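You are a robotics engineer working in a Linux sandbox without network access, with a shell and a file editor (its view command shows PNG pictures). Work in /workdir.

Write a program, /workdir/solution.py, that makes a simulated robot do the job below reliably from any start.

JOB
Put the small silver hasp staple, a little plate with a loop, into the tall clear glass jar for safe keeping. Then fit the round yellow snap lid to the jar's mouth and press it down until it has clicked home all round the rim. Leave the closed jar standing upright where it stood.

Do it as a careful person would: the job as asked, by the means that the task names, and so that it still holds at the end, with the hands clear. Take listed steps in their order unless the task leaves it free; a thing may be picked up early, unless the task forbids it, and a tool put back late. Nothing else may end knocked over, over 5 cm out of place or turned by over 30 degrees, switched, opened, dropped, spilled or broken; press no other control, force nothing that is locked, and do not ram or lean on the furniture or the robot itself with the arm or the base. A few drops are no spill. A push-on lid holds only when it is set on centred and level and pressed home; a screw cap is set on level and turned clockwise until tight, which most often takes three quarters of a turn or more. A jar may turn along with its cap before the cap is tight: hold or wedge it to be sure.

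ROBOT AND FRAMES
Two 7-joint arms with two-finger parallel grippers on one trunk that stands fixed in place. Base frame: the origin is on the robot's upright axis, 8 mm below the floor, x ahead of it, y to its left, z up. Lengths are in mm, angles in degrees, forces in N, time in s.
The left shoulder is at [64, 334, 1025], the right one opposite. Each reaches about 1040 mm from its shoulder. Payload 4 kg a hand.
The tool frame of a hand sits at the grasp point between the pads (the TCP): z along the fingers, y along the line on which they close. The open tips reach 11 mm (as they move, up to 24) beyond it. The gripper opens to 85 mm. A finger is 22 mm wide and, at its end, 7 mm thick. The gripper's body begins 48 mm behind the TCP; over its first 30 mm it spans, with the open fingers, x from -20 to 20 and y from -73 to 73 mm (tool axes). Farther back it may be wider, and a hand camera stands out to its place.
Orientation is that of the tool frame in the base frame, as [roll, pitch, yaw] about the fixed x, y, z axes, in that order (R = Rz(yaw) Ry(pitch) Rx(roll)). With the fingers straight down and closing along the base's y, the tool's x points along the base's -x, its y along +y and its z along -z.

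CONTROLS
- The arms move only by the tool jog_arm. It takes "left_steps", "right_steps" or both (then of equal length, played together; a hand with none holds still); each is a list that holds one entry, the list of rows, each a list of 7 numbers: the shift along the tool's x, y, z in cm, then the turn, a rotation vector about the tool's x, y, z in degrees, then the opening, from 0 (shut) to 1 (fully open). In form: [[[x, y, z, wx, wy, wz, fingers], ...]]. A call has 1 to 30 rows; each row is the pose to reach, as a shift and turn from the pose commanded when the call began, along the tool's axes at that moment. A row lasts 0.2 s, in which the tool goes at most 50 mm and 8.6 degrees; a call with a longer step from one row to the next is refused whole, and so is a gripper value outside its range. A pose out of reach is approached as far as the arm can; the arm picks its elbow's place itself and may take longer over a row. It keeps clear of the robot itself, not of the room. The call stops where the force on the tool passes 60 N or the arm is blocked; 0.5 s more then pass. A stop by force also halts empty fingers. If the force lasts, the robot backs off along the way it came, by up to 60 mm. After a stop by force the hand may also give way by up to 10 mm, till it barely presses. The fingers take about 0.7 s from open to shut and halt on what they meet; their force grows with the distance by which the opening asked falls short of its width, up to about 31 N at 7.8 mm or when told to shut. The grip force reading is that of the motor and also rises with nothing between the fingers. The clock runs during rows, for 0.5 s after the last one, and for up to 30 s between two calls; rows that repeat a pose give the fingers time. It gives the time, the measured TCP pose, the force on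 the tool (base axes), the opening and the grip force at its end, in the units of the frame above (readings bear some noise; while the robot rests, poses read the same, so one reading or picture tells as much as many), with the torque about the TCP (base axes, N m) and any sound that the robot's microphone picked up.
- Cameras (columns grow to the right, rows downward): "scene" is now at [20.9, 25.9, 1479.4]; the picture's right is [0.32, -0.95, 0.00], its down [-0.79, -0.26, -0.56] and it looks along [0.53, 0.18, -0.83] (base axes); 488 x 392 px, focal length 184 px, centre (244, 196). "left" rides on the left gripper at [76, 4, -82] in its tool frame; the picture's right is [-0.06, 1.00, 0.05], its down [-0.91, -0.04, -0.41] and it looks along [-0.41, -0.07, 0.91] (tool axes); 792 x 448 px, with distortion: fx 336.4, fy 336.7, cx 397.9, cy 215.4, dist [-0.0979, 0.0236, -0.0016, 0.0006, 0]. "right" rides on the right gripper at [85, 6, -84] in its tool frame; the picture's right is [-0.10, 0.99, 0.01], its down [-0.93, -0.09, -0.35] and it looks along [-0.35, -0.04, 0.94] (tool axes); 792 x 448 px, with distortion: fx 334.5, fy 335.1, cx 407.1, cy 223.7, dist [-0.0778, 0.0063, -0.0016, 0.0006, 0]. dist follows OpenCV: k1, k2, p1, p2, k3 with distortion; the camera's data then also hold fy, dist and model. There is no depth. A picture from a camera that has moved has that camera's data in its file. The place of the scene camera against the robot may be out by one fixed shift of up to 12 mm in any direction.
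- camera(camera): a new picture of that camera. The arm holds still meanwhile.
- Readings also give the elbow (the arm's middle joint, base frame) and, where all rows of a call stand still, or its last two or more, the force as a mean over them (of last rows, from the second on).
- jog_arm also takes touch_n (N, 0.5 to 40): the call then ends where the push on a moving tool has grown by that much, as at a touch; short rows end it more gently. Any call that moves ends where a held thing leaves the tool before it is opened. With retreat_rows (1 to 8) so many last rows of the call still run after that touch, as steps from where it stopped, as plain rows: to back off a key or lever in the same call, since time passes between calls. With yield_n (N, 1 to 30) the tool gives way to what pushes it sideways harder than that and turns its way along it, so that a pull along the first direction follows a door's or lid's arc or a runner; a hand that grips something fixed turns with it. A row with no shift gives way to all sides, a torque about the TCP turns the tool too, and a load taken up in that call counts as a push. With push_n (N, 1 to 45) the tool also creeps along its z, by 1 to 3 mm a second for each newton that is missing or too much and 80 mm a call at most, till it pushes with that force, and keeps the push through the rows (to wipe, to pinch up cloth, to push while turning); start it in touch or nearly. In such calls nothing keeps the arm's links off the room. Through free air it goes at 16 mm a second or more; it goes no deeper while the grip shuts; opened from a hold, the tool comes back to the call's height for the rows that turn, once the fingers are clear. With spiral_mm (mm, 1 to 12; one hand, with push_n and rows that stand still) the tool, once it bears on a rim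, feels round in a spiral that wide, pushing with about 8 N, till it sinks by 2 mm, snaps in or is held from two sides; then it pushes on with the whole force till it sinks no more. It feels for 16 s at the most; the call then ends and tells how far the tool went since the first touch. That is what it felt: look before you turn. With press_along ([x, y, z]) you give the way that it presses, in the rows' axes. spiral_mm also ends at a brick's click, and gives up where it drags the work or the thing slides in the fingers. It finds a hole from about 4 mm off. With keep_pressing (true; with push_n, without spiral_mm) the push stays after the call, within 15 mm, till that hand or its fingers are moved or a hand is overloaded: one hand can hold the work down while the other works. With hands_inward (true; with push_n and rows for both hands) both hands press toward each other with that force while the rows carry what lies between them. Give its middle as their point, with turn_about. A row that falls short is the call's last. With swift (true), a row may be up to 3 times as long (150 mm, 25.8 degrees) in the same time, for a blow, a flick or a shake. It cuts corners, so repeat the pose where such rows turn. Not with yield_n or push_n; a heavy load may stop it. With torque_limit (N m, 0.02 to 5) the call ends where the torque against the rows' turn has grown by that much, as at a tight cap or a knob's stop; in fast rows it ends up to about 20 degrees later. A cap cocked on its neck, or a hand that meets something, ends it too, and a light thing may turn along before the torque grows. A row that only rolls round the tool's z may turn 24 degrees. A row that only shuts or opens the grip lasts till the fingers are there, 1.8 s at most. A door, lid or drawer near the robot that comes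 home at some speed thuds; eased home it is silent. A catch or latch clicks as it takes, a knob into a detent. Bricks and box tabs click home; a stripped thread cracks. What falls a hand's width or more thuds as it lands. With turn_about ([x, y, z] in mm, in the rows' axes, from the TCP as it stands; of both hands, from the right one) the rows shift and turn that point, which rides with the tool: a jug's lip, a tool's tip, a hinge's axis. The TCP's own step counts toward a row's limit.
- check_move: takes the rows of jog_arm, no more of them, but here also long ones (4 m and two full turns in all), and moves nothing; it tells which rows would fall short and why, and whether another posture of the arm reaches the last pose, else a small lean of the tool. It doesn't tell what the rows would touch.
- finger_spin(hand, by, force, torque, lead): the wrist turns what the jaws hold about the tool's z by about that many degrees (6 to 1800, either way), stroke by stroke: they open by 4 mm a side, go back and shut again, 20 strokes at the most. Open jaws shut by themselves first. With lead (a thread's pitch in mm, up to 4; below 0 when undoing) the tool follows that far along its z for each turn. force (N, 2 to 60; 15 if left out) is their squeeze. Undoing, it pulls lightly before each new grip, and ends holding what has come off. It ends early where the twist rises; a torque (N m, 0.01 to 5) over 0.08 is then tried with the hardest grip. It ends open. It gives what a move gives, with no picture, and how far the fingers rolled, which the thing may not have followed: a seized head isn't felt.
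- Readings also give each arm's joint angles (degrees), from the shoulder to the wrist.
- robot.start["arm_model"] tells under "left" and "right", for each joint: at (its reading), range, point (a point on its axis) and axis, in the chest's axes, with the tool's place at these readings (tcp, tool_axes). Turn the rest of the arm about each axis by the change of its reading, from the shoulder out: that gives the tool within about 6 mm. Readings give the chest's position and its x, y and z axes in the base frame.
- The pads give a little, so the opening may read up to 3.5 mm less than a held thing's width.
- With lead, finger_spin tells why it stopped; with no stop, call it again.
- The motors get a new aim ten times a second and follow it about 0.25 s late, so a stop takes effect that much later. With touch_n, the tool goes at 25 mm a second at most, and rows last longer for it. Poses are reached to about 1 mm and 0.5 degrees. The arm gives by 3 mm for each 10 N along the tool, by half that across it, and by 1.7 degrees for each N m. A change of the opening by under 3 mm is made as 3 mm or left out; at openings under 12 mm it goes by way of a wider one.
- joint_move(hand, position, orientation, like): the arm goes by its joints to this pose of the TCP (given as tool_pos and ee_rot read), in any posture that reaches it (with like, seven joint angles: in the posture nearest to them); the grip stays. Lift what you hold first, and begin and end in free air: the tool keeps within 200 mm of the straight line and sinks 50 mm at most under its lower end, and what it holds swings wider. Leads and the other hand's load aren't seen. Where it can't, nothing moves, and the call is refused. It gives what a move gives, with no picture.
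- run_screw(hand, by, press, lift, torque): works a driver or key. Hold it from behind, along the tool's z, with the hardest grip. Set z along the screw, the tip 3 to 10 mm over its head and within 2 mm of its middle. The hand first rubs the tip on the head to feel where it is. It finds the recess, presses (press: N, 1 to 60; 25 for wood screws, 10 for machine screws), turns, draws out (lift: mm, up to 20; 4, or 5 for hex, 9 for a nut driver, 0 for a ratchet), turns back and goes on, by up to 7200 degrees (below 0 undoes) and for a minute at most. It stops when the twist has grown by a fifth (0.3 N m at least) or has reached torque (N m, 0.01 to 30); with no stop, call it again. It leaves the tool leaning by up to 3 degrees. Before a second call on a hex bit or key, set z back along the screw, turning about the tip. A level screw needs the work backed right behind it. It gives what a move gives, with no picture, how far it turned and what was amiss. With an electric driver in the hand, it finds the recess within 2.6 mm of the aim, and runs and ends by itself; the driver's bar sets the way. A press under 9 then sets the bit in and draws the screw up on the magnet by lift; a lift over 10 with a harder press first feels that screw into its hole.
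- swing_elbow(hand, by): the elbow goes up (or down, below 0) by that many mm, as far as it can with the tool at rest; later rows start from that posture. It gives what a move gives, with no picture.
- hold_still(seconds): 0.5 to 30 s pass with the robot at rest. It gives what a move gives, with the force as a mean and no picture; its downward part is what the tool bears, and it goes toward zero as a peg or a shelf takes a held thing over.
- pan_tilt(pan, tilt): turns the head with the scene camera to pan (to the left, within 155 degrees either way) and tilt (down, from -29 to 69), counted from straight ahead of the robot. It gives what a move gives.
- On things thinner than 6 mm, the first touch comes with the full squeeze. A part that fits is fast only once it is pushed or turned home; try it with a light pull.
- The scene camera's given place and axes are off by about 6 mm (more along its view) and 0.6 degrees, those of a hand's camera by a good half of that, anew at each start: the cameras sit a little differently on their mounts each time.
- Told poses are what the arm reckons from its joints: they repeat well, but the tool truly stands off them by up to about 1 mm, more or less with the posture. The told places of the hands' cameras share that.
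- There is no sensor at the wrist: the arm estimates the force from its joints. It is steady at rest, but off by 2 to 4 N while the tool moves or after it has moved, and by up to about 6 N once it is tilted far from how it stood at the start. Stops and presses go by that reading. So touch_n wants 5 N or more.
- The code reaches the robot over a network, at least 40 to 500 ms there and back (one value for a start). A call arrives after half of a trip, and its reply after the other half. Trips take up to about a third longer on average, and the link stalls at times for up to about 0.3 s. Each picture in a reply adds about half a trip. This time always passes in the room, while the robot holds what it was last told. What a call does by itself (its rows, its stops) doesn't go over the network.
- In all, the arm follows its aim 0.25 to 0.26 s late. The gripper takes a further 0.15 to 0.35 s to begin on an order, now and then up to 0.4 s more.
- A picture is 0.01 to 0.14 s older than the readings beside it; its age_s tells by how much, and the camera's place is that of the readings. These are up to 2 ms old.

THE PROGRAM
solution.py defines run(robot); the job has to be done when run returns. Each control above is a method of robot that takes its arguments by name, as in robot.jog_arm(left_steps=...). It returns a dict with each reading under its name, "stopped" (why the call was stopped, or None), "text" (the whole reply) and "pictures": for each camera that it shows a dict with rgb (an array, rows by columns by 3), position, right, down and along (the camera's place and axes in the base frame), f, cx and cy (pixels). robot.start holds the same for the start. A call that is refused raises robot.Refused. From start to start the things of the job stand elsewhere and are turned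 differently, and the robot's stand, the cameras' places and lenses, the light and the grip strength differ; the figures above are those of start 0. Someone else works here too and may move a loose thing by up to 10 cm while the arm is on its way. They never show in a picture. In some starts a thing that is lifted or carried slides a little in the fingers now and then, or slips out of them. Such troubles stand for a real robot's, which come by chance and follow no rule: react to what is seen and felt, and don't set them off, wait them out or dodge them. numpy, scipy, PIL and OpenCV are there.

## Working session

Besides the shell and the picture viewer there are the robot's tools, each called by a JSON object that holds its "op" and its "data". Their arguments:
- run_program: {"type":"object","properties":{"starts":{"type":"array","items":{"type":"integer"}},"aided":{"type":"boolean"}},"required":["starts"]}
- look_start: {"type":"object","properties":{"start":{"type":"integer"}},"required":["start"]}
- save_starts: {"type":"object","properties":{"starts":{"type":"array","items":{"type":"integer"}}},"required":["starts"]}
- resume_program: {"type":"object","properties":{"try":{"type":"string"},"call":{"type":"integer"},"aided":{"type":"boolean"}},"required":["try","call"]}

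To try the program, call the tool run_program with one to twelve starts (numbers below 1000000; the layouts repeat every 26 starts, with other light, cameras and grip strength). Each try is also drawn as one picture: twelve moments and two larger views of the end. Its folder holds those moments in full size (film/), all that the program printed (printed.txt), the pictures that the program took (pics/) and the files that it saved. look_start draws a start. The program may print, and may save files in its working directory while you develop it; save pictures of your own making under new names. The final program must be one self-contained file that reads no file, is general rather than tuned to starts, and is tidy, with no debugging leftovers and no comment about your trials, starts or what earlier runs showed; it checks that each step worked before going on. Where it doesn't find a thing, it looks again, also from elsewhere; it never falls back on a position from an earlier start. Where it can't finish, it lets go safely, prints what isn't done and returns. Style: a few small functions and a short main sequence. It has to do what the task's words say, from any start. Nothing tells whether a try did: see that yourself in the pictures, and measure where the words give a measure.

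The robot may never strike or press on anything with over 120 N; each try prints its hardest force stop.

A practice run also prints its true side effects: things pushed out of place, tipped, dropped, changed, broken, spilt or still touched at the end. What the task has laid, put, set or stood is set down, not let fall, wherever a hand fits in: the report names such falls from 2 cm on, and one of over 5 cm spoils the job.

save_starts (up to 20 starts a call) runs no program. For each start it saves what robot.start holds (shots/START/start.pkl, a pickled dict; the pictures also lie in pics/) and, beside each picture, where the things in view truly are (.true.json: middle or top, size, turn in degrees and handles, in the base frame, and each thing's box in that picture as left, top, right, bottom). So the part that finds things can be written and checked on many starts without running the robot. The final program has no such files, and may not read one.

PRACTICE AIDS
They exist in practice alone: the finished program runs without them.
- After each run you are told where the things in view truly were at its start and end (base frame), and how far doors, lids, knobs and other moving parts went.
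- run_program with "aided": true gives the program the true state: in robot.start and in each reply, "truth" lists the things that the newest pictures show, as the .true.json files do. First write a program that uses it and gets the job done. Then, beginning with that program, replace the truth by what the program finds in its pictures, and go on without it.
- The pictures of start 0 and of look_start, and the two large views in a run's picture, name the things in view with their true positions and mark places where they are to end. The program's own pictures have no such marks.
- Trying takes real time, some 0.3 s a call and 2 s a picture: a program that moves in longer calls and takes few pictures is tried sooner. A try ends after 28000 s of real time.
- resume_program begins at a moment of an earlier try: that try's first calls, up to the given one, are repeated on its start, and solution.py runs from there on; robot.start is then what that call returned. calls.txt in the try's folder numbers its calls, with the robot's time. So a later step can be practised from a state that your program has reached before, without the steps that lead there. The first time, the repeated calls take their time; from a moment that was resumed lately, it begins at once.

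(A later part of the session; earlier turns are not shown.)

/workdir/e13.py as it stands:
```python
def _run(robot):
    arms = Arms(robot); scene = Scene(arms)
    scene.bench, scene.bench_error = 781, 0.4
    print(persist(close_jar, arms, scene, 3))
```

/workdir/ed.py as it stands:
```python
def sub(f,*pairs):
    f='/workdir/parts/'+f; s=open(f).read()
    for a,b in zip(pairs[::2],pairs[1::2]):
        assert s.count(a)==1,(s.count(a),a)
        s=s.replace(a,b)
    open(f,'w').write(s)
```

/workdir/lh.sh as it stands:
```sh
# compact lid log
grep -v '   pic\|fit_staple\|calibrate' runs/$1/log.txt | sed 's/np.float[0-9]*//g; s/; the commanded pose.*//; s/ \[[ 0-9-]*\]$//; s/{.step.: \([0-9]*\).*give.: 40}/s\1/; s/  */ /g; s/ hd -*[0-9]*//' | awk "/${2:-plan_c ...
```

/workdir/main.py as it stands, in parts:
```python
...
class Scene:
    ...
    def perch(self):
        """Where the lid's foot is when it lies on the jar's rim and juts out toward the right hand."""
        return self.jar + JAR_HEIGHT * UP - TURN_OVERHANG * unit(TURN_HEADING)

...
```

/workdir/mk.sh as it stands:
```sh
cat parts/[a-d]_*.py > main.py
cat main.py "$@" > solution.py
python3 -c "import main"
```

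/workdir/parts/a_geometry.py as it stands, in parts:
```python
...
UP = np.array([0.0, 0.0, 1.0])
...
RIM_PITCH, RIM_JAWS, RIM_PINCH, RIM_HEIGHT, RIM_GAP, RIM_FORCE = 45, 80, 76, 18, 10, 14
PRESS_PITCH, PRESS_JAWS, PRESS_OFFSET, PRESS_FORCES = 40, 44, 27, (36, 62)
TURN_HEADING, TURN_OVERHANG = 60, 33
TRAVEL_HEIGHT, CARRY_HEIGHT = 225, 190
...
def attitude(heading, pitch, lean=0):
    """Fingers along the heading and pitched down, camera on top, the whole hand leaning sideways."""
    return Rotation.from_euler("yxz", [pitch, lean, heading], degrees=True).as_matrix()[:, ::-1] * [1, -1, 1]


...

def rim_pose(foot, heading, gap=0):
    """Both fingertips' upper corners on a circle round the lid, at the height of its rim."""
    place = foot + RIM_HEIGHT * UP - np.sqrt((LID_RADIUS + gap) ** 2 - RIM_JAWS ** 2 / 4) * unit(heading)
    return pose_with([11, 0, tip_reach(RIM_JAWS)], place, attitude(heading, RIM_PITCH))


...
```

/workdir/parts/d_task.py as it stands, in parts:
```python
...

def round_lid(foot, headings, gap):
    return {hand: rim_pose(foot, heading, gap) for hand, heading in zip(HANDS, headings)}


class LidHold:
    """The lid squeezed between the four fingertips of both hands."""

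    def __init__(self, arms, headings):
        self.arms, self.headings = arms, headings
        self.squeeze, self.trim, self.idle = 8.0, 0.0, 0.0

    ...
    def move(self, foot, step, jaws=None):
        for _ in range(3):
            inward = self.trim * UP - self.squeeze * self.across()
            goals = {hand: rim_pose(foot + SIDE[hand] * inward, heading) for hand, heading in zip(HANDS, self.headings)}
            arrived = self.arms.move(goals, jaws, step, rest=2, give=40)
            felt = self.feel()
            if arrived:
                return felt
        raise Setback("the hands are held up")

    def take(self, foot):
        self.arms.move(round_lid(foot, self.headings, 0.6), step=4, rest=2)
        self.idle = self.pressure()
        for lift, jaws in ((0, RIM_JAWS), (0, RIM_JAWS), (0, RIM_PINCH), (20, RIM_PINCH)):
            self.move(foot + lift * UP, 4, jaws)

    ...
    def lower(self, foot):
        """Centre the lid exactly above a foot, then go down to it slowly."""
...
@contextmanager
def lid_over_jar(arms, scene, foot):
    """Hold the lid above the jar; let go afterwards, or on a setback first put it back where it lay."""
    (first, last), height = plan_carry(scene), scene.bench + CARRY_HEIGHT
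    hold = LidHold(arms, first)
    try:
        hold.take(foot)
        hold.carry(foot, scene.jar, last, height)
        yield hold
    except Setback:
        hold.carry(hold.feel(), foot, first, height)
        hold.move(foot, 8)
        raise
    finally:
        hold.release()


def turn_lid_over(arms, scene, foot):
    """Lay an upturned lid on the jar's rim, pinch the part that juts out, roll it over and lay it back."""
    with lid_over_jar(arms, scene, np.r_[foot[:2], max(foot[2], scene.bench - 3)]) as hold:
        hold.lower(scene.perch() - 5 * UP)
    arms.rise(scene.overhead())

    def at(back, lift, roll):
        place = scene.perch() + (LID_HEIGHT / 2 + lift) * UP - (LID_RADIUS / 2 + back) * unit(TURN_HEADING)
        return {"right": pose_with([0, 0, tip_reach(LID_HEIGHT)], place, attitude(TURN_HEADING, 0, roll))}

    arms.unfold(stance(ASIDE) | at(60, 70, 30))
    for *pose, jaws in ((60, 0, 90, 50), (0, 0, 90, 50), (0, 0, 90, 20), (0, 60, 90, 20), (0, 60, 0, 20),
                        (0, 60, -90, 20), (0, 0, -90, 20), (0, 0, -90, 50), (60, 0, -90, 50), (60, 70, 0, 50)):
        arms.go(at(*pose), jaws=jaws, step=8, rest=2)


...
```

```bash
cd /workdir && sh lh.sh 037_start25 'search' 175 | grep 'take\|plan_\|carry' | cut -c1-230
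```

```text
 plan_slide slide_lid/fit_lid/close_jar [ 625. -224.94 780.87]
 plan_reach slide_lid/fit_lid/close_jar ('right', 20, array([ 0.57, -0. , -0.82]))
 plan_carry reach_round_lid/fit_lid/close_jar (array([-48, 111]), array([-54, 105]))
 plan_carry lid_over_jar/turn_lid_over (array([-48, 111]), array([-54, 105]))
472.0 take/lid_over_jar {'step': 4, 'rest': 2} True  | err [-0.1 -0.2 1.1] F [-2.0, 0.0, 4.1] op 80.0 | err [ 0.1 -0.2 1.3] F [-0.1, -1.0, 0.3] op 80.0
473.6 move/take/lid_over_jar (80, 4) True  | err [-1.2 2.8 1.1] F [-7.6, 7.0, 5.5] op 81.6 | err [ 2.6 -3.7 1.3] F [3.5, -4.4, -0.2] op 80.3 felt [ 626.03 -226.18 779.2 ] squeeze 12.3 pressure 6.8 idle 0.9 trim -0.1
475.6 move/take/lid_over_jar (80, 4) True  | err [-2.3 4.5 1.5] F [-10.4, 10.2, 6.4] op 81.9 | err [ 4.8 -6.9 2.1] F [2.7, -8.7, 1.6] op 81.3 felt [ 626.65 -227.21 779.9 ] squeeze 14.4 pressure 10.6 idle 0.9 trim 0.1
477.5 move/take/lid_over_jar (76, 4) True  | err [-3.2 4.2 4.5] F [-10.4, 12.5, 9.2] op 77.1 | err [ 6.2 -8.3 5.9] F [4.8, -9.8, 6.9] op 81.9 felt [ 628.47 -230.78 782.81] squeeze 14.4 pressure 12.6 idle 0.9 trim 0.9
479.8 move/take/lid_over_jar (76, 4) False stopped in row 5 (left hand): the held thing left the tool | err [-0.4 -0.2 -3.5] F [-1.0, -1.5, -0.3] op 76.5 | err [ 1.7 -1.4 -1.2] F [-0.9, 2.2, 1.2] op 73.9
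 plan_carry reach_round_lid/fit_lid/close_jar (array([-51, 111]), array([-57, 105]))
 plan_carry lid_over_jar/turn_lid_over (array([-51, 111]), array([-57, 105]))
556.4 take/lid_over_jar {'step': 4, 'rest': 2} True  | err [ 0.2 -0.2 1.2] F [-2.7, 0.5, 2.1] op 80.3 | err [0.6 0. 1.4] F [-1.9, -1.7, -0.9] op 80.0
558.0 move/take/lid_over_jar (80, 4) True  | err [-1.5 3.1 1.1] F [-6.4, 5.9, 5.0] op 81.6 | err [ 2.3 -3.3 1.3] F [2.3, -2.7, 1.9] op 80.6 felt [ 623.65 -228.07 779.05] squeeze 13.6 pressure 4.7 idle 1.2 trim -0.0
559.5 move/take/lid_over_jar (80, 4) True  | err [-3. 5.3 1.4] F [-10.3, 11.6, 5.8] op 82.6 | err [ 4.8 -7.4 2.3] F [5.2, -8.4, 2.6] op 81.6 felt [ 624.18 -229.05 779.92] squeeze 15.1 pressure 11.4 idle 1.2 trim 0.2
561.5 move/take/lid_over_jar (76, 4) True  | err [-4.2 6.7 3.1] F [-13.7, 16.2, 8.6] op 80.0 | err [ 6.5 -11. 5.8] F [6.1, -12.0, 7.4] op 78.1 felt [ 624.36 -229.73 781.64] squeeze 13.9 pressure 16.0 idle 1.2 trim 0.7
563.8 move/take/lid_over_jar (76, 4) False stopped in row 5 (right hand): the held thing left the tool | err [-0.1 -0.5 -3.9] F [-1.6, -1.6, -0.8] op 76.2 | err [ 0.6 -0.2 -1.7] F [-3.9, 0.6, -1.3] op 76.8
 plan_carry reach_round_lid/fit_lid/close_jar (array([-51, 111]), array([-57, 105]))
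 plan_carry lid_over_jar/turn_lid_over (array([-51, 111]), array([-57, 105]))
639.4 take/lid_over_jar {'step': 4, 'rest': 2} True  | err [-0.4 0.5 1.5] F [-1.1, -0.3, 2.7] op 80.3 | err [ 0.1 -0.1 1.3] F [0.0, 1.1, 1.9] op 80.3
641.1 move/take/lid_over_jar (80, 4) True  | err [-1.7 2.4 1.3] F [-4.7, 6.0, 4.1] op 81.6 | err [ 2.4 -3.5 1.6] F [2.4, -2.1, 0.2] op 80.6 felt [ 621.93 -231.99 779.2 ] squeeze 13.0 pressure 5.6 idle -0.3 trim -0.0
643.0 move/take/lid_over_jar (80, 4) True  | err [-2.7 4.6 1.9] F [-8.6, 10.4, 4.5] op 82.6 | err [ 5.8 -10.6 6.9] F [4.6, -7.1, 5.4] op 75.5 felt [ 621.71 -231.72 781.57] squeeze 14.7 pressure 11.2 idle -0.3 trim 1.0
644.5 move/take/lid_over_jar (76, 4) True  | err [-3.4 5.3 2.2] F [-10.6, 13.9, 6.2] op 80.3 | err [ 6.3 -10.5 9. ] F [4.4, -12.4, 11.3] op 76.8 felt [ 622.42 -232.97 782.61] squeeze 14.7 pressure 15.5 idle -0.3 trim 2.4
646.8 move/take/lid_over_jar (76, 4) False stopped in row 6 (left hand): the held thing left the tool | err [-0.9 1.1 -4.7] F [-0.2, -2.2, -0.5] op 77.4 | err [ 1.5 -3.7 -1.8] F [-2.3, 2.2, -2.2] op 73.6
```

```bash
cd /workdir && python3 - <<'E'
from ed import sub
sub('a_geometry.py','''def rim_pose(foot, heading, gap=0):''','''def rim_pose(foot, heading, gap=0, pitch=RIM_PITCH):''',
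'''place, attitude(heading, RIM_PITCH))''','''place, attitude(heading, pitch))''',
'''TURN_HEADING, TURN_OVERHANG = 60, 33''','''TURN_PITCH, TURN_HEADING, TURN_OVERHANG = 53, 60, 33''')
sub('d_task.py','''def round_lid(foot, headings, gap):
    return {hand: rim_pose(foot, heading, gap)''','''def round_lid(foot, headings, gap, pitch=RIM_PITCH):
    return {hand: rim_pose(foot, heading, gap, pitch)''',
'''    def __init__(self, arms, headings):
        self.arms, self.headings = arms, headings''','''    def __init__(self, arms, headings, pitch):
        self.arms, self.headings, self.pitch = arms, headings, pitch''',
'''inward, heading) for hand''','''inward, heading, 0, self.pitch)
                     for hand''',
'''self.headings, 0.6)''','''self.headings, 0.6, self.pitch)''',
'''attitude(heading, RIM_PITCH))''','''attitude(heading, self.pitch))''',
'''def lid_over_jar(arms, scene, foot):''','''def lid_over_jar(arms, scene, foot, pitch=RIM_PITCH):''',
'''LidHold(arms, first)''','''LidHold(arms, first, pitch)''',
'''max(foot[2], scene.bench - 3)]) as hold:
        hold.lower(scene.perch() - 5 * UP)''','''max(foot[2] - 2, scene.bench - 5)], TURN_PITCH) as hold:
        hold.lower(scene.perch() - 7 * UP)''')
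E
sh mk.sh parts/z_dev.py e13.py; grep -B3 -A1 '40[0-9].[0-9] s' runs/037_start25/calls.txt | cut -c1-40 | tr '\n' ';'; grep 'rise' runs/037_start25/log.txt | head -3 | cut -c1-80
```

```text
127 395.9 s jog_arm;128 398.1 s jog_arm;129 399.4 s jog_arm;130 402.4 s jog_arm;131 405.1 s jog_arm;132 406.9 s jog_arm;133 412.5 s joint_move;405.1 back_off/rise {'step': 20} True  
406.9 rise/slide_lid/fit_lid {'jaws': 85} True  
485.3 back_off/rise {'step': 20} True  
```

{"op": "resume_program", "data": {"try": "037_start25", "call": 132, "aided": true}}

```text
start 25: the program ran to its end; ended at 644 s after 102 calls; force stops 0; side effects: none; picture: runs/038_start25/film.png
truly, at the start (base frame, mm): hasp staple middle [784.0, -13.0, 792.0], turned -166.0 degrees; glass storage jar middle [688.0, -102.0, 863.0], turned 80.0 degrees
truly, at the end (base frame, mm): glass storage jar middle [688.0, -101.0, 863.0], turned 81.0 degrees; lid middle [688.0, -101.0, 949.0], turned 77.0 degrees; punched disc middle [880.0, 180.0, 782.0], turned -38.0 degrees; hole punch middle [1056.0, -175.0, 791.0], turned -9.0 degrees
truly, parts that move: hinge leaf turns from 0 (shut) to -180 (open) degrees: 0 at the start, 0 to 0 on the way, 0 at the end; front bolt guide slides from 29 (shut) to 85 (open) mm: 41.4 at the start, 41.4 to 41.4 on the way, 41.4 at the end; hinge leaf turns from 0 (shut) to -180 (open) degrees: -86.6 at the start, -86.6 to -86.6 on the way, -86.6 at the end; hinge leaf turns from 0 (shut) to -180 (open) degrees: 0 at the start, 0 to 0 on the way, 0 at the end; hinge leaf turns from 0 (shut) to -180 (open) degrees: -19.1 at the start, -19.1 to -19.1 on the way, -19.1 at the end; hinge leaf turns from 0 (shut) to -180 (open)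 degrees: 0 at the start, 0 to 0 on the way, 0 at the end
close_jar: the lid lay upside down and had to be turned over
True
```

```bash
cd /workdir && sh lh.sh 038_start25 'search' 175 | grep 'take\|plan_\|carry\|turn_lid\|TRUTH lid' | cut -c1-230 | head -42
```

```text
 plan_carry reach_round_lid/fit_lid/close_jar (array([-48, 111]), array([-54, 105]))
 plan_carry lid_over_jar/turn_lid_over (array([-48, 111]), array([-54, 105]))
471.9 take/lid_over_jar {'step': 4, 'rest': 2} True  | err [ 0.5 -0. 0.6] F [-0.9, -0.3, 2.3] op 80.0 | err [ 0.4 -0.3 0.8] F [-2.5, 0.2, -0.3] op 80.0
473.5 move/take/lid_over_jar (80, 4) True  | err [-2.5 2.9 0.5] F [-7.8, 8.0, 5.9] op 81.3 | err [ 3.4 -5.7 0.8] F [5.0, -4.3, 0.3] op 80.6 felt [ 626.45 -227.26 776.72] squeeze 10.9 pressure 9.2 idle -0.6 trim 0.0
474.7 move/take/lid_over_jar (80, 4) True  | err [-3.2 4.5 0.3] F [-9.8, 10.6, 5.4] op 81.6 | err [ 5. -8.1 0.8] F [4.6, -7.1, -0.2] op 81.3 felt [ 627.08 -227.84 776.68] squeeze 12.1 pressure 11.9 idle -0.6 trim 0.1
476.5 move/take/lid_over_jar (76, 4) True  | err [-3.8 5. 0.4] F [-11.8, 13.1, 7.8] op 81.6 | err [ 5.6 -9.9 1.4] F [6.4, -10.5, 0.1] op 81.3 felt [ 626.99 -228.48 777.04] squeeze 12.1 pressure 15.4 idle -0.6 trim 0.3
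478.7 move/take/lid_over_jar (76, 4) True  | err [-4. 4.2 -3.7] F [-8.5, 9.5, -0.3] op 81.6 | err [ 5.3 -10.8 -1.3] F [7.2, -8.8, -4.4] op 80.6 felt [ 626.53 -229.04 793.47] squeeze 12.1 pressure 12.5 idle -0.6 trim 0.8
482.2 move/carry/lid_over_jar (None, 15) True  | err [-3.5 4.4 -5.6] F [-9.9, 11.5, -3.7] op 83.5 | err [ 4.5 -10.8 -0.1] F [7.4, -11.0, 0.7] op 79.4 felt [ 625.65 -227.52 968.17] squeeze 12.1 pressure 14.7 idle -0.6 trim 1.8
484.2 move/carry/lid_over_jar (None, 15) True  | err [-2.3 5.2 -6.1] F [-9.4, 9.0, -2.4] op 83.5 | err [ 5.3 -10.6 0.5] F [4.7, -12.1, 0.8] op 79.4 felt [ 657.34 -164.86 968.22] squeeze 12.1 pressure 13.3 idle -0.6 trim 2.4
486.3 move/carry/lid_over_jar (None, 15) True  | err [-2.3 5.5 -5.2] F [-9.4, 9.1, -3.1] op 83.2 | err [ 4.7 -10.8 1.2] F [4.5, -9.6, 2.1] op 78.7 felt [ 687.56 -102.47 968.88] squeeze 13.3 pressure 12.1 idle -0.6 trim 2.5
489.6 move/lower/turn_lid_over (None, 5) True  | err [-2.6 4.7 -2.3] F [-9.0, 12.4, 0.9] op 80.6 | err [ 6.1 -12.9 -1.4] F [5.2, -11.6, -0.4] op 81.6 felt [ 672.86 -134.95 958.12] squeeze 13.3 pressure 14.5 idle -0.6 trim 1.2
491.1 move/lower/turn_lid_over (None, 5) True  | err [-2.1 5. -1.3] F [-9.0, 10.6, 1.2] op 80.6 | err [ 6. -12.9 -2.9] F [7.9, -12.2, -3.5] op 81.6 felt [ 671.21 -129.93 959.57] squeeze 13.3 pressure 14.6 idle -0.6 trim -0.1
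494.5 move/lower/turn_lid_over (None, 2) True  | err [-2.1 4.7 1.4] F [-7.8, 11.7, 7.1] op 80.6 | err [ 6.7 -13. -1.6] F [4.3, -12.7, -0.3] op 81.6 felt [ 671.58 -130.17 939.61] squeeze 13.3 pressure 14.2 idle -0.6 trim -1.0
515.9 turn_lid_over/fit_lid {'jaws': 50, 'step': 8, 'rest': 2} True  | err [ 0.3 0.5 -0.2] F [-2.9, 0.3, 1.4] op 50.6
518.5 turn_lid_over/fit_lid {'jaws': 50, 'step': 8, 'rest': 2} True  | err [-0.3 -0.3 -0.6] F [-3.7, 0.1, 0.4] op 50.6
520.9 turn_lid_over/fit_lid {'jaws': 20, 'step': 8, 'rest': 2} True  | err [-0.3 -0.4 0.8] F [-1.0, 1.1, 3.4] op 25.3
524.0 turn_lid_over/fit_lid {'jaws': 20, 'step': 8, 'rest': 2} True  | err [-0.1 0.1 -0.2] F [-2.0, -0.3, -2.8] op 25.6
527.5 turn_lid_over/fit_lid {'jaws': 20, 'step': 8, 'rest': 2} True  | err [ 0.2 -0.4 -0.1] F [-1.5, 0.5, -1.3] op 25.3
530.9 turn_lid_over/fit_lid {'jaws': 20, 'step': 8, 'rest': 2} True  | err [ 0.2 0. -0.4] F [-1.4, 3.1, 0.6] op 25.3
533.5 turn_lid_over/fit_lid {'jaws': 20, 'step': 8, 'rest': 2} True  | err [ 0.3 -0.3 0.9] F [-3.5, 0.3, 2.7] op 25.3
535.2 turn_lid_over/fit_lid {'jaws': 50, 'step': 8, 'rest': 2} True  | err [ 0.3 -0.4 -0.1] F [-4.2, 0.4, 1.8] op 49.9
537.8 turn_lid_over/fit_lid {'jaws': 50, 'step': 8, 'rest': 2} True  | err [-0.4 0.3 0.1] F [-0.8, 2.4, -1.5] op 49.9
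541.2 turn_lid_over/fit_lid {'jaws': 50, 'step': 8, 'rest': 2} True  | err [-0.2 0.3 0. ] F [-0.2, 0.0, 0.6] op 49.9
 TRUTH lid [677.0, -132.0, 958.0] 0 74.0
 plan_carry reach_round_lid/fit_lid/close_jar (array([-84, 84]), array([-84, 84]))
 plan_carry lid_over_jar/set_lid_on (array([-84, 84]), array([-84, 84]))
602.9 take/lid_over_jar {'step': 4, 'rest': 2} True  | err [0.4 0.1 0. ] F [-1.2, -0.7, 2.0] op 80.3 | err [ 0.3 -0.5 0.1] F [0.4, -0.1, 1.3] op 80.0
604.5 move/take/lid_over_jar (80, 4) True  | err [ 1.9 4.4 -0.4] F [-3.4, 7.6, 0.4] op 81.3 | err [ 2. -5.4 0. ] F [-1.8, -5.8, -1.3] op 81.3 felt [ 677.91 -133.65 944.31] squeeze 12.2 pressure 7.0 idle -0.3 trim 0.1
606.0 move/take/lid_over_jar (80, 4) True  | err [ 3. 7.3 -0.5] F [-3.7, 11.9, 0.3] op 81.9 | err [ 3. -9.4 -0.1] F [-0.4, -9.5, 0.1] op 81.6 felt [ 679.09 -134.06 944.3 ] squeeze 14.0 pressure 11.0 idle -0.3 trim 0.1
607.7 move/take/lid_over_jar (76, 4) True  | err [ 3.7 9. -0.1] F [-4.2, 13.0, 0.3] op 81.9 | err [ 3.7 -11.7 0.3] F [-1.5, -12.5, 2.2] op 80.6 felt [ 680.14 -133.87 944.52] squeeze 14.0 pressure 13.0 idle -0.3 trim 0.1
609.9 move/take/lid_over_jar (76, 4) True  | err [ 4.1 9.1 -0.4] F [-2.5, 11.8, -1.3] op 81.9 | err [ 3.9 -12. -0.1] F [-0.2, -11.3, -3.2] op 80.6 felt [ 680.44 -133.95 964.13] squeeze 15.3 pressure 11.9 idle -0.3 trim 0.0
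611.2 move/carry/lid_over_jar (None, 15) True  | err [ 4.7 10.3 -0.5] F [-1.2, 14.1, -1.7] op 81.9 | err [ 4.7 -13.5 -0.3] F [-1.7, -13.7, -2.5] op 80.6 felt [ 681.11 -134.1 970.31] squeeze 15.3 pressure 14.2 idle -0.3 trim -0.1
612.6 move/carry/lid_over_jar (None, 15) True  | err [ 4.4 9.8 -1. ] F [-2.8, 13.0, 0.0] op 81.9 | err [ 4.1 -13.6 -1.1] F [1.5, -15.6, -1.1] op 80.6 felt [ 686.27 -118.64 969.66] squeeze 15.3 pressure 14.6 idle -0.3 trim -0.2
614.1 move/carry/lid_over_jar (None, 15) True  | err [ 4.4 10.6 -0.7] F [-2.0, 12.8, -0.3] op 81.9 | err [ 4.4 -13.1 -1.1] F [-0.1, -14.4, -1.6] op 80.6 felt [ 692.12 -102.18 969.81] squeeze 15.3 pressure 13.9 idle -0.3 trim -0.3
 TRUTH lid [688.0, -102.0, 949.0] 0 75.0
 TRUTH lid [688.0, -101.0, 949.0] 0 77.0
 plan_carry close_jar (array([-84, 84]), array([-84, 84]))
```

```bash
cd /workdir && cp -r parts parts_bak4 && sh mk.sh parts/z_dev.py && awk 'length>120{print FILENAME":"FNR": "length}' parts/[a-d]_*.py; python3 -m pyflakes main.py 2>&1 | head
```

```text
parts/c_robot.py:140: 122
parts/c_robot.py:142: 126
python3.13: No module named pyflakes
```

{"op": "run_program", "data": {"starts": [52,53,55,57,59,60,62,64,65,77]}}

```text
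start 52: the program ran to its end; ended at 220 s after 90 calls; force stops 0; side effects: none; picture: runs/039_start52/film.png
truly, at the start (base frame, mm): hasp staple middle [734.0, 145.0, 798.0], turned 78.0 degrees; glass storage jar middle [607.0, 160.0, 870.0], turned 164.0 degrees
truly, at the end (base frame, mm): hasp staple middle [596.0, 161.0, 803.0], turned 73.0 degrees; glass storage jar middle [607.0, 159.0, 870.0], turned 162.0 degrees; steel backing bar middle [789.0, 583.0, 801.0], turned -83.0 degrees; lid middle [607.0, 159.0, 955.0], turned -82.0 degrees; old punched disc middle [818.0, 343.0, 788.0], turned -67.0 degrees; black hinge middle [909.0, -571.0, 791.0], turned -140.0 degrees; hinge leaf middle [911.0, -572.0, 789.0], turned to 0.0 degrees (shut 0.0, open -180.0); hinge leaf middle [921.0, -585.0, 794.0], turned to -19.9 degrees (shut 0.0, open -180.0); sheet offcut middle [937.0, -554.0, 793.0], turned -91.0 degrees; punched disc middle [823.0, 232.0, 788.0], turned -46.0 degrees; hinge leaf middle [952.0, -566.0, 791.0], turned to 0.0 degrees (shut 0.0, open -180.0); small tin middle [562.0, 773.0, 818.0], turned -83.0 degrees; hinge leaf middle [957.0, -588.0, 803.0], turned to 0.0 degrees (shut 0.0, open -180.0); black hinge middle [955.0, -567.0, 789.0], turned -123.0 degrees; black hinge middle [958.0, -590.0, 801.0], turned -132.0 degrees; hinge leaf middle [974.0, -600.0, 797.0], turned to -45.2 degrees (shut 0.0, open -180.0)
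truly, parts that move: hinge leaf turns from 0 (shut) to -180 (open) degrees: 0 at the start, 0 to 0 on the way, 0 at the end; hinge leaf turns from 0 (shut) to -180 (open) degrees: 0 at the start, 0 to 0 on the way, 0 at the end; hinge leaf turns from 0 (shut) to -180 (open) degrees: -14.5 at the start, -14.5 to -14.5 on the way, -14.5 at the end; hinge leaf turns from 0 (shut) to -180 (open) degrees: -86.8 at the start, -86.8 to -86.8 on the way, -86.8 at the end; hinge leaf turns from 0 (shut) to -180 (open) degrees: 0 at the start, 0 to 0 on the way, 0 at the end; hinge leaf turns from 0 (shut) to -180 (open) degrees: -58.8 at the start, -58.8 to -58.8 on the way, -58.8 at the end; left drawer slides from 0 (shut) to 330 (open) mm: 0 at the start, 0 to 0 on the way, 0 at the end; hinge leaf turns from 0 (shut) to -180 (open) degrees: 0 at the start, 0 to 0 on the way, 0 at the end
Done: the staple is in the jar and the lid has snapped home.

start 53: the program ran to its end; ended at 236 s after 88 calls; force stops 0; side effects: none; picture: runs/039_start53/film.png
truly, at the start (base frame, mm): hasp staple middle [777.0, 283.0, 785.0], turned 75.0 degrees; glass storage jar middle [737.0, -33.0, 856.0], turned -55.0 degrees
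truly, at the end (base frame, mm): hasp staple middle [748.0, -41.0, 790.0], turned 62.0 degrees; glass storage jar middle [738.0, -33.0, 856.0], turned -54.0 degrees; small tin middle [778.0, 687.0, 804.0], turned -96.0 degrees; steel backing bar middle [957.0, 452.0, 788.0], turned -96.0 degrees; sheet offcut middle [849.0, -690.0, 780.0], turned -104.0 degrees; lid middle [738.0, -33.0, 942.0], turned -95.0 degrees; rivet middle [1017.0, -468.0, 777.0], turned -91.0 degrees; spare bolt guide middle [992.0, -582.0, 779.0], turned -21.0 degrees; rivet snap middle [948.0, -679.0, 789.0], turned 143.0 degrees
Done: the staple is in the jar and the lid has snapped home.

start 55: the program ran to its end; ended at 415 s after 132 calls; force stops 0; side effects: none; picture: runs/039_start55/film.png
truly, at the start (base frame, mm): hasp staple middle [848.0, 78.0, 798.0], turned -124.0 degrees; glass storage jar middle [704.0, -85.0, 869.0], turned 176.0 degrees
truly, at the end (base frame, mm): hasp staple middle [714.0, -87.0, 803.0], turned -122.0 degrees; glass storage jar middle [705.0, -82.0, 869.0], turned 177.0 degrees; small tin middle [755.0, 649.0, 817.0], turned -97.0 degrees; steel backing bar middle [931.0, 412.0, 800.0], turned -97.0 degrees; lid middle [705.0, -82.0, 955.0], turned -85.0 degrees; sheet offcut middle [808.0, -729.0, 793.0], turned -105.0 degrees; rivet middle [978.0, -509.0, 789.0], turned -90.0 degrees; spare bolt guide middle [951.0, -622.0, 792.0], turned -22.0 degrees; spare bolt guide middle [981.0, -581.0, 793.0], turned -2.0 degrees; rivet snap middle [906.0, -719.0, 802.0], turned 142.0 degrees; ball-pein hammer middle [943.0, -555.0, 800.0], turned 32.0 degrees
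stow_staple: the fingers came up without the staple
stow_staple: the staple was not heard to land
Done: the staple is in the jar and the lid has snapped home.

start 57: the program ran to its end; ended at 319 s after 111 calls; force stops 0; side effects: none; picture: runs/039_start57/film.png
truly, at the start (base frame, mm): hasp staple middle [683.0, 384.0, 788.0], turned 149.0 degrees; glass storage jar middle [765.0, 258.0, 859.0], turned -23.0 degrees
truly, at the end (base frame, mm): hasp staple middle [771.0, 260.0, 793.0], turned 141.0 degrees; glass storage jar middle [764.0, 257.0, 859.0], turned -22.0 degrees; lid middle [764.0, 257.0, 944.0], turned -94.0 degrees; punched disc middle [835.0, 407.0, 777.0], turned -16.0 degrees; old punched disc middle [839.0, 346.0, 777.0], turned -50.0 degrees; old punched disc middle [820.0, 315.0, 777.0], turned -112.0 degrees; punched disc middle [853.0, 347.0, 777.0], turned -50.0 degrees; old punched disc middle [828.0, 307.0, 777.0], turned -82.0 degrees; old punched disc middle [884.0, 376.0, 777.0], turned -49.0 degrees; steel backing bar middle [912.0, 554.0, 791.0], turned -90.0 degrees; punched disc middle [851.0, 310.0, 777.0], turned 170.0 degrees; old punched disc middle [895.0, 378.0, 777.0], turned -21.0 degrees; old punched disc middle [873.0, 317.0, 777.0], turned -4.0 degrees; old punched disc middle [848.0, 289.0, 777.0], turned -28.0 degrees; old punched disc middle [866.0, 278.0, 777.0], turned -24.0 degrees; sheet offcut middle [917.0, -593.0, 782.0], turned -98.0 degrees
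truly, parts that move: hinge leaf turns from 0 (shut) to -180 (open) degrees: 0 at the start, 0 to 0 on the way, 0 at the end; hinge leaf turns from 0 (shut) to -180 (open) degrees: 0 at the start, 0 to 0 on the way, 0 at the end; hinge leaf turns from 0 (shut) to -180 (open) degrees: -14.5 at the start, -14.5 to -14.5 on the way, -14.5 at the end; hinge leaf turns from 0 (shut) to -180 (open) degrees: -86.8 at the start, -86.8 to -86.8 on the way, -86.8 at the end; hinge leaf turns from 0 (shut) to -180 (open) degrees: 0 at the start, 0 to 0 on the way, 0 at the end; hinge leaf turns from 0 (shut) to -180 (open) degrees: -58.9 at the start, -58.9 to -58.9 on the way, -58.9 at the end; hinge leaf turns from 0 (shut) to -180 (open) degrees: 0 at the start, 0 to 0 on the way, 0 at the end; hinge leaf turns from 0 (shut) to -180 (open) degrees: 0 at the start, 0 to 0 on the way, 0 at the end
stow_staple: the staple is not seen where it was sought
Done: the staple is in the jar and the lid has snapped home.

start 59: the program ran to its end; ended at 284 s after 110 calls; force stops 0; side effects: none; picture: runs/039_start59/film.png
truly, at the start (base frame, mm): hasp staple middle [813.0, 90.0, 781.0], turned -28.0 degrees; glass storage jar middle [715.0, 57.0, 852.0], turned -66.0 degrees
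truly, at the end (base frame, mm): hasp staple middle [711.0, 61.0, 786.0], turned 64.0 degrees; glass storage jar middle [715.0, 55.0, 852.0], turned -63.0 degrees; steel backing bar middle [873.0, 603.0, 783.0], turned -87.0 degrees; black hinge middle [926.0, -556.0, 774.0], turned -143.0 degrees; hinge leaf middle [937.0, -570.0, 777.0], turned to -19.7 degrees (shut 0.0, open -180.0); sheet offcut middle [954.0, -540.0, 776.0], turned -94.0 degrees; black hinge middle [938.0, -572.0, 772.0], turned -145.0 degrees; hinge leaf middle [969.0, -553.0, 774.0], turned to 0.0 degrees (shut 0.0, open -180.0); hinge leaf middle [972.0, -576.0, 786.0], turned to 0.0 degrees (shut 0.0, open -180.0); black hinge middle [971.0, -555.0, 772.0], turned -126.0 degrees; black hinge middle [974.0, -578.0, 784.0], turned -136.0 degrees; small tin middle [657.0, 806.0, 800.0], turned -87.0 degrees; lid middle [715.0, 55.0, 937.0], turned -107.0 degrees; hinge leaf middle [989.0, -589.0, 780.0], turned to -46.3 degrees (shut 0.0, open -180.0)
truly, parts that move: hinge leaf turns from 0 (shut) to -180 (open) degrees: 0 at the start, 0 to 0 on the way, 0 at the end; hinge leaf turns from 0 (shut) to -180 (open) degrees: 0 at the start, 0 to 0 on the way, 0 at the end; hinge leaf turns from 0 (shut) to -180 (open) degrees: -14.5 at the start, -14.5 to -14.5 on the way, -14.5 at the end; hinge leaf turns from 0 (shut) to -180 (open) degrees: -58.9 at the start, -58.9 to -58.9 on the way, -58.9 at the end; hinge leaf turns from 0 (shut) to -180 (open) degrees: -86.8 at the start, -86.8 to -86.8 on the way, -86.8 at the end; hinge leaf turns from 0 (shut) to -180 (open) degrees: 0 at the start, 0 to 0 on the way, 0 at the end; hinge leaf turns from 0 (shut) to -180 (open) degrees: 0 at the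 start, 0 to 0 on the way, 0 at the end; hinge leaf turns from 0 (shut) to -180 (open) degrees: -19.7 at the start, -19.7 to -19.7 on the way, -19.7 at the end
Done: the staple is in the jar and the lid has snapped home.

start 60: the program ran to its end; ended at 256 s after 104 calls; force stops 0; side effects: none; picture: runs/039_start60/film.png
truly, at the start (base frame, mm): hasp staple middle [661.0, 178.0, 790.0], turned 2.0 degrees; glass storage jar middle [699.0, 2.0, 862.0], turned -57.0 degrees; lid middle [617.0, -139.0, 792.0], turned -67.0 degrees
truly, at the end (base frame, mm): hasp staple middle [705.0, -3.0, 795.0], turned 62.0 degrees; glass storage jar middle [699.0, 2.0, 862.0], turned -58.0 degrees; steel backing bar middle [806.0, 579.0, 793.0], turned -87.0 degrees; black hinge middle [777.0, -611.0, 787.0], turned -149.0 degrees; sheet offcut middle [868.0, -566.0, 785.0], turned -95.0 degrees; black hinge middle [855.0, -620.0, 789.0], turned -112.0 degrees; hinge leaf middle [883.0, -580.0, 783.0], turned to 0.0 degrees (shut 0.0, open -180.0); hinge leaf middle [863.0, -639.0, 795.0], turned to 0.0 degrees (shut 0.0, open -180.0); rivet snap middle [965.0, -541.0, 794.0], turned 151.0 degrees; black hinge middle [905.0, -646.0, 786.0], turned -117.0 degrees; small tin middle [594.0, 785.0, 810.0], turned -87.0 degrees; front bolt guide middle [1022.0, -468.0, 828.0], slid to 41.4 (shut 29.0, open 85.0); spare bolt guide middle [1024.0, -529.0, 841.0], turned -67.0 degrees; spare bolt guide middle [994.0, -438.0, 785.0], turned 168.0 degrees; front bolt guide middle [1026.0, -549.0, 835.0], slid to 46.4 (shut 29.0, open 85.0); front bolt guide middle [1026.0, -478.0, 813.0], slid to 29.0 (shut 29.0, open 85.0)
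truly, parts that move: hinge leaf turns from 0 (shut) to -180 (open) degrees: 0 at the start, 0 to 0 on the way, 0 at the end; hinge leaf turns from 0 (shut) to -180 (open) degrees: -86.8 at the start, -86.8 to -86.8 on the way, -86.8 at the end; hinge leaf turns from 0 (shut) to -180 (open) degrees: -13.9 at the start, -13.9 to -13.9 on the way, -13.9 at the end; hinge leaf turns from 0 (shut) to -180 (open) degrees: 0 at the start, 0 to 0 on the way, 0 at the end; hinge leaf turns from 0 (shut) to -180 (open) degrees: 0 at the start, 0 to 0 on the way, 0 at the end; hinge leaf turns from 0 (shut) to -180 (open) degrees: 0 at the start, 0 to 0 on the way, 0 at the end; left drawer slides from 0 (shut) to 330 (open) mm: 0 at the start, 0 to 0 on the way, 0 at the end; front bolt guide slides from 29 (shut) to 85 (open) mm: 41.4 at the start, 29 to 46.4 on the way, 29 at the end
stow_staple: the staple was not heard to land
Done: the staple is in the jar and the lid has snapped home.

start 62: the program ran to its end; ended at 304 s after 108 calls; force stops 0; side effects: none; picture: runs/039_start62/film.png
truly, at the start (base frame, mm): hasp staple middle [720.0, 273.0, 789.0], turned 49.0 degrees; glass storage jar middle [725.0, 112.0, 860.0], turned -136.0 degrees
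truly, at the end (base frame, mm): hasp staple middle [716.0, 119.0, 794.0], turned 72.0 degrees; glass storage jar middle [724.0, 117.0, 860.0], turned -135.0 degrees; steel backing bar middle [808.0, 590.0, 792.0], turned -88.0 degrees; sheet offcut middle [857.0, -556.0, 783.0], turned -96.0 degrees; lid middle [724.0, 117.0, 945.0], turned -90.0 degrees; punched disc middle [812.0, 237.0, 779.0], turned -25.0 degrees; rivet snap middle [954.0, -531.0, 793.0], turned 150.0 degrees; front bolt guide middle [1012.0, -459.0, 826.0], slid to 41.4 (shut 29.0, open 85.0); spare bolt guide middle [1013.0, -520.0, 839.0], turned -68.0 degrees; spare bolt guide middle [984.0, -429.0, 783.0], turned -13.0 degrees; front bolt guide middle [1015.0, -540.0, 833.0], slid to 46.4 (shut 29.0, open 85.0); spare bolt guide middle [959.0, -589.0, 783.0], turned -58.0 degrees; small tin middle [599.0, 799.0, 808.0], turned -88.0 degrees; front bolt guide middle [1016.0, -469.0, 811.0], slid to 29.0 (shut 29.0, open 85.0); spare bolt guide middle [1035.0, -446.0, 815.0], turned -10.0 degrees; spare bolt guide middle [1007.0, -383.0, 783.0], turned 7.0 degrees
truly, parts that move: hinge leaf turns from 0 (shut) to -180 (open) degrees: -86.8 at the start, -86.8 to -86.8 on the way, -86.8 at the end; hinge leaf turns from 0 (shut) to -180 (open) degrees: 0 at the start, 0 to 0 on the way, 0 at the end; hinge leaf turns from 0 (shut) to -180 (open) degrees: -14.2 at the start, -14.2 to -14.2 on the way, -14.2 at the end; hinge leaf turns from 0 (shut) to -180 (open) degrees: 0 at the start, 0 to 0 on the way, 0 at the end; hinge leaf turns from 0 (shut) to -180 (open) degrees: 0 at the start, 0 to 0 on the way, 0 at the end; hinge leaf turns from 0 (shut) to -180 (open) degrees: 0 at the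 start, 0 to 0 on the way, 0 at the end; hinge leaf turns from 0 (shut) to -180 (open) degrees: 0 at the start, 0 to 0 on the way, 0 at the end; hinge leaf turns from 0 (shut) to -180 (open) degrees: -19.3 at the start, -19.3 to -19.3 on the way, -19.3 at the end
close_jar: the jar seems to have moved
Done: the staple is in the jar and the lid has snapped home.

start 64: the program ran to its end; ended at 385 s after 138 calls; force stops 0; side effects: none; picture: runs/039_start64/film.png
truly, at the start (base frame, mm): hasp staple middle [696.0, 297.0, 798.0], turned 58.0 degrees; glass storage jar middle [759.0, 13.0, 869.0], turned -14.0 degrees
truly, at the end (base frame, mm): hasp staple middle [770.0, 7.0, 803.0], turned 65.0 degrees; glass storage jar middle [758.0, 14.0, 869.0], turned -14.0 degrees; steel backing bar middle [817.0, 614.0, 801.0], turned -83.0 degrees; black hinge middle [881.0, -574.0, 795.0], turned -145.0 degrees; hinge leaf middle [925.0, -555.0, 794.0], turned to 0.0 degrees (shut 0.0, open -180.0); black hinge middle [928.0, -556.0, 792.0], turned -105.0 degrees; black hinge middle [940.0, -539.0, 790.0], turned -139.0 degrees; hinge leaf middle [942.0, -541.0, 788.0], turned to 0.0 degrees (shut 0.0, open -180.0); hinge leaf middle [953.0, -553.0, 793.0], turned to -17.3 degrees (shut 0.0, open -180.0); black hinge middle [954.0, -555.0, 788.0], turned -142.0 degrees; sheet offcut middle [969.0, -523.0, 792.0], turned -91.0 degrees; black hinge middle [959.0, -577.0, 796.0], turned -108.0 degrees; black hinge middle [969.0, -574.0, 794.0], turned 1.0 degrees; hinge leaf middle [984.0, -535.0, 791.0], turned to 0.0 degrees (shut 0.0, open -180.0); hinge leaf middle [988.0, -556.0, 802.0], turned to 0.0 degrees (shut 0.0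, open -180.0); small tin middle [589.0, 803.0, 817.0], turned -83.0 degrees
truly, parts that move: hinge leaf turns from 0 (shut) to -180 (open) degrees: 0 at the start, 0 to 0 on the way, 0 at the end; hinge leaf turns from 0 (shut) to -180 (open) degrees: 0 at the start, 0 to 0 on the way, 0 at the end; hinge leaf turns from 0 (shut) to -180 (open) degrees: -58.9 at the start, -58.9 to -58.9 on the way, -58.9 at the end; hinge leaf turns from 0 (shut) to -180 (open) degrees: -14.5 at the start, -14.5 to -14.5 on the way, -14.5 at the end; hinge leaf turns from 0 (shut) to -180 (open) degrees: -86.8 at the start, -86.8 to -86.8 on the way, -86.8 at the end; hinge leaf turns from 0 (shut) to -180 (open) degrees: 0 at the start, 0 to 0 on the way, 0 at the end; hinge leaf turns from 0 (shut) to -180 (open) degrees: 0 at the start, 0 to 0 on the way, 0 at the end; hinge leaf turns from 0 (shut) to -180 (open) degrees: 0 at the start, 0 to 0 on the way, 0 at the end
stow_staple: the fingers came up without the staple
Done: the staple is in the jar and the lid has snapped home.

start 65: the program ran to its end; ended at 381 s after 136 calls; force stops 0; side effects: none; picture: runs/039_start65/film.png
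truly, at the start (base frame, mm): hasp staple middle [872.0, 35.0, 791.0], turned -174.0 degrees; glass storage jar middle [763.0, -179.0, 862.0], turned -79.0 degrees
truly, at the end (base frame, mm): hasp staple middle [769.0, -160.0, 796.0], turned 128.0 degrees; glass storage jar middle [764.0, -178.0, 862.0], turned -78.0 degrees; lid middle [764.0, -178.0, 947.0], turned -70.0 degrees; small tin middle [780.0, 631.0, 810.0], turned -96.0 degrees; steel backing bar middle [960.0, 397.0, 794.0], turned -96.0 degrees
truly, parts that move: kitchen scale tare button slides from 0 (shut) to 2 (open) mm: -0 at the start, -0 to -0 on the way, -0 at the end; left drawer slides from 0 (shut) to 330 (open) mm: 0 at the start, 0 to 0 on the way, 0 at the end; hinge leaf turns from 0 (shut) to -180 (open) degrees: 0 at the start, 0 to 0 on the way, 0 at the end; hinge leaf turns from 0 (shut) to -180 (open) degrees: 0 at the start, 0 to 0 on the way, 0 at the end; hinge leaf turns from 0 (shut) to -180 (open) degrees: 0 at the start, 0 to 0 on the way, 0 at the end; hinge leaf turns from 0 (shut) to -180 (open) degrees: 0 at the start, 0 to 0 on the way, 0 at the end; hinge leaf turns from 0 (shut) to -180 (open) degrees: -87.9 at the start, -87.9 to -87.9 on the way, -87.9 at the end; hinge leaf turns from 0 (shut) to -180 (open) degrees: 0 at the start, 0 to 0 on the way, 0 at the end
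stow_staple: the staple is not seen where it was sought
Done: the staple is in the jar and the lid has snapped home.

start 77: the program ran to its end; ended at 285 s after 110 calls; force stops 0; side effects: none; picture: runs/039_start77/film.png
truly, at the start (base frame, mm): hasp staple middle [784.0, -13.0, 792.0], turned -166.0 degrees; glass storage jar middle [688.0, -102.0, 863.0], turned 80.0 degrees
truly, at the end (base frame, mm): hasp staple middle [685.0, -99.0, 797.0], turned -126.0 degrees; glass storage jar middle [688.0, -102.0, 863.0], turned 80.0 degrees; steel backing bar middle [894.0, 479.0, 794.0], turned -96.0 degrees; small tin middle [714.0, 713.0, 811.0], turned -96.0 degrees; lid middle [688.0, -102.0, 949.0], turned -100.0 degrees; spare bolt guide middle [936.0, -554.0, 786.0], turned -21.0 degrees; front bolt guide middle [959.0, -588.0, 830.0], slid to 41.4 (shut 29.0, open 85.0); rivet snap middle [892.0, -651.0, 796.0], turned 143.0 degrees; rivet middle [960.0, -440.0, 784.0], turned -91.0 degrees; spare bolt guide middle [965.0, -512.0, 787.0], turned 0.0 degrees; spare bolt guide middle [984.0, -577.0, 819.0], turned -17.0 degrees; sliding bolt middle [988.0, -633.0, 835.0], turned 163.0 degrees; ball-pein hammer middle [926.0, -487.0, 794.0], turned 33.0 degrees; sliding bolt middle [999.0, -625.0, 813.0], turned 92.0 degrees; rivet middle [1005.0, -478.0, 784.0], turned 51.0 degrees; rear bolt guide middle [999.0, -561.0, 790.0], slid to -72.1 (shut -85.0, open -21.0)
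truly, parts that move: front bolt guide slides from 29 (shut) to 85 (open) mm: 41.4 at the start, 29 to 41.4 on the way, 41.4 at the end; rear bolt guide slides from -85 (shut) to -21 (open) mm: -72.1 at the start, -72.1 to -72.1 on the way, -72.1 at the end; left drawer slides from 0 (shut) to 330 (open) mm: 0 at the start, 0 to 0 on the way, 0 at the end; hinge leaf turns from 0 (shut) to -180 (open) degrees: 0 at the start, 0 to 0 on the way, 0 at the end; hinge leaf turns from 0 (shut) to -180 (open) degrees: 0 at the start, 0 to 0 on the way, 0 at the end; hinge leaf turns from 0 (shut) to -180 (open) degrees: -19.1 at the start, -19.1 to -19.1 on the way, -19.1 at the end; hinge leaf turns from 0 (shut) to -180 (open) degrees: 0 at the start, 0 to 0 on the way, 0 at the end; hinge leaf turns from 0 (shut) to -180 (open) degrees: 0 at the start, 0 to 0 on the way, 0 at the end
Done: the staple is in the jar and the lid has snapped home.
```

```bash
cd /workdir && for s in 55 60; do echo == $s; grep -A2 'lower_into_jar' runs/039_start$s/log.txt | grep -v pic | sed 's/np.float64//; s/ \[[ 0-9-]*\]$//' | cut -c1-170 | tail -9; grep 'fit_staple staple_in' runs/039_start$s/log.txt | sed 's/np.float[0-9]*//g'| cut -c1-150; done; for s in 52 53 55 57 59 60 62 64 65 77; do echo $s $(grep -o "heard[^']*" runs/039_start$s/log.txt | tr '\n' ';') $(grep 'search jar' runs/039_start$s/log.txt | tail -1 | cut -d[ -f2) $(grep 'check_lid_seated' runs/039_start$s/log.txt | cut -d[ -f2); done
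python3 -c "
import cv2,numpy as np
cv2.imwrite('tmp/a.png',np.vstack([cv2.imread(f'runs/039_start{s}/film.png')[600:] for s in (60,64)]))"
```

```text
== 55
      l [ 710.6  -88.4 1026.3] err [0.3 0.2 0.5] hd -33 F [-0.9, 2.6, -2.0] op 2.0
      r [ 670.9 -450.1 1060.2] err [ 0.9 -0.1  0.2] hd 65 F [-2.4, -1.3, 1.3] op 85.2
--
206.0 lower_into_jar/stow_staple {'step': 5, 'touch_n': 7} True  
      l [711.4 -88.1 940.7] err [ 1.1  0.5 -0.1] hd -33 F [-1.4, 1.1, -2.4] op 2.0
--
209.8 lower_into_jar/stow_staple {'jaws': 16.0, 'rest': 4} True  
      l [711.1 -88.6 940.8] err [ 0.8 -0.  -0. ] hd -33 F [-1.5, 0.7, -2.2] op 16.0
211.8 back_off/rise {'step': 20} True  
   fit_staple staple_in_jar/stow_staple Staple(score=(0.17333384), foot=array([733.94, -84.25, 788.79]), yaw=(12.0))
   fit_staple staple_in_jar/stow_staple Staple(score=(0.18664053), foot=array([733.94, -86.06, 791.31]), yaw=(6.0))
   fit_staple staple_in_jar/stow_staple Staple(score=(0.54539716), foot=array([713.25, -87.06, 791.44]), yaw=(57.0))
== 60
      l [ 703.2   -1.3 1015.9] err [-1.5 -0.8 -0.6] hd -28 F [0.4, -1.8, 0.4] op 2.0
      r [ 669.9 -450.  1060.2] err [-0.1  0.   0.2] hd 65 F [3.0, 2.2, -1.4] op 85.3
--
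90.1 lower_into_jar/stow_staple {'step': 5, 'touch_n': 7} True  
      l [703.5  -1.1 928.8] err [-1.2 -0.6 -0.7] hd -28 F [0.5, -1.2, -0.4] op 2.0
--
92.5 lower_into_jar/stow_staple {'jaws': 16.0, 'rest': 4} True  
      l [703.5  -1.1 929.3] err [-1.2 -0.6 -0.2] hd -28 F [0.6, -1.1, -0.2] op 15.9
94.1 back_off/rise {'step': 20} True  
   fit_staple staple_in_jar/stow_staple Staple(score=(0.11889203), foot=array([666.94,  30.31, 781.31]), yaw=(78.0))
   fit_staple staple_in_jar/stow_staple Staple(score=(0.5943165), foot=array([704.25,  -2.19, 784.09]), yaw=(63.0))
52 heard: thud;heard: snap; 607.5 160.31 787.31] 0.68 606.88 158.44 940.63] 0.7 607.19 158.44 941.56] 0.67
53 heard: thud;heard: snap; 736.56 -33.12 774.6 ] 0.72 737.81 -34.69 929.48] 0.77 737.5 -34.38 929.79] 0.75
55 heard: thud;heard: snap; 703.75 -84.06 786.04] 0.63 702.5 -84.38 940.29] 0.76 703.75 -80.94 940.29] 0.77
57 heard: thud;heard: snap; 765.94 258.12 777.07] 0.78 764.06 256.25 932.57] 0.66 765.31 256.25 929.76] 0.72
59 heard: thud;heard: snap; 715.31 56.88 769.86] 0.74 715.31 54.69 924.42] 0.81 715.31 54.38 923.48] 0.79
60 heard: snap; 698.75 2.5 778.77] 0.79 698.75 2.81 933.95] 0.8 699.06 2.81 932.39] 0.75
62 heard: thud;heard: snap; 724.06 112.81 776.97] 0.77 724.06 117.5 930.9 ] 0.79 723.75 117.5 931.53] 0.81
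64 heard: thud;heard: snap; 758.75 13.44 786.6 ] 0.77 758.12 13.75 940.85] 0.82 758.12 14.06 941.16] 0.77
65 heard: thud;heard: snap; 763.44 -177.5 780.46] 0.64 762.81 -178.44 934.71] 0.76 762.81 -178.75 935.33] 0.79
77 heard: thud;heard: snap; 688.44 -102.5 780.94] 0.62 686.88 -103.75 935.5 ] 0.75 687.5 -103.12 935.5 ] 0.8
```

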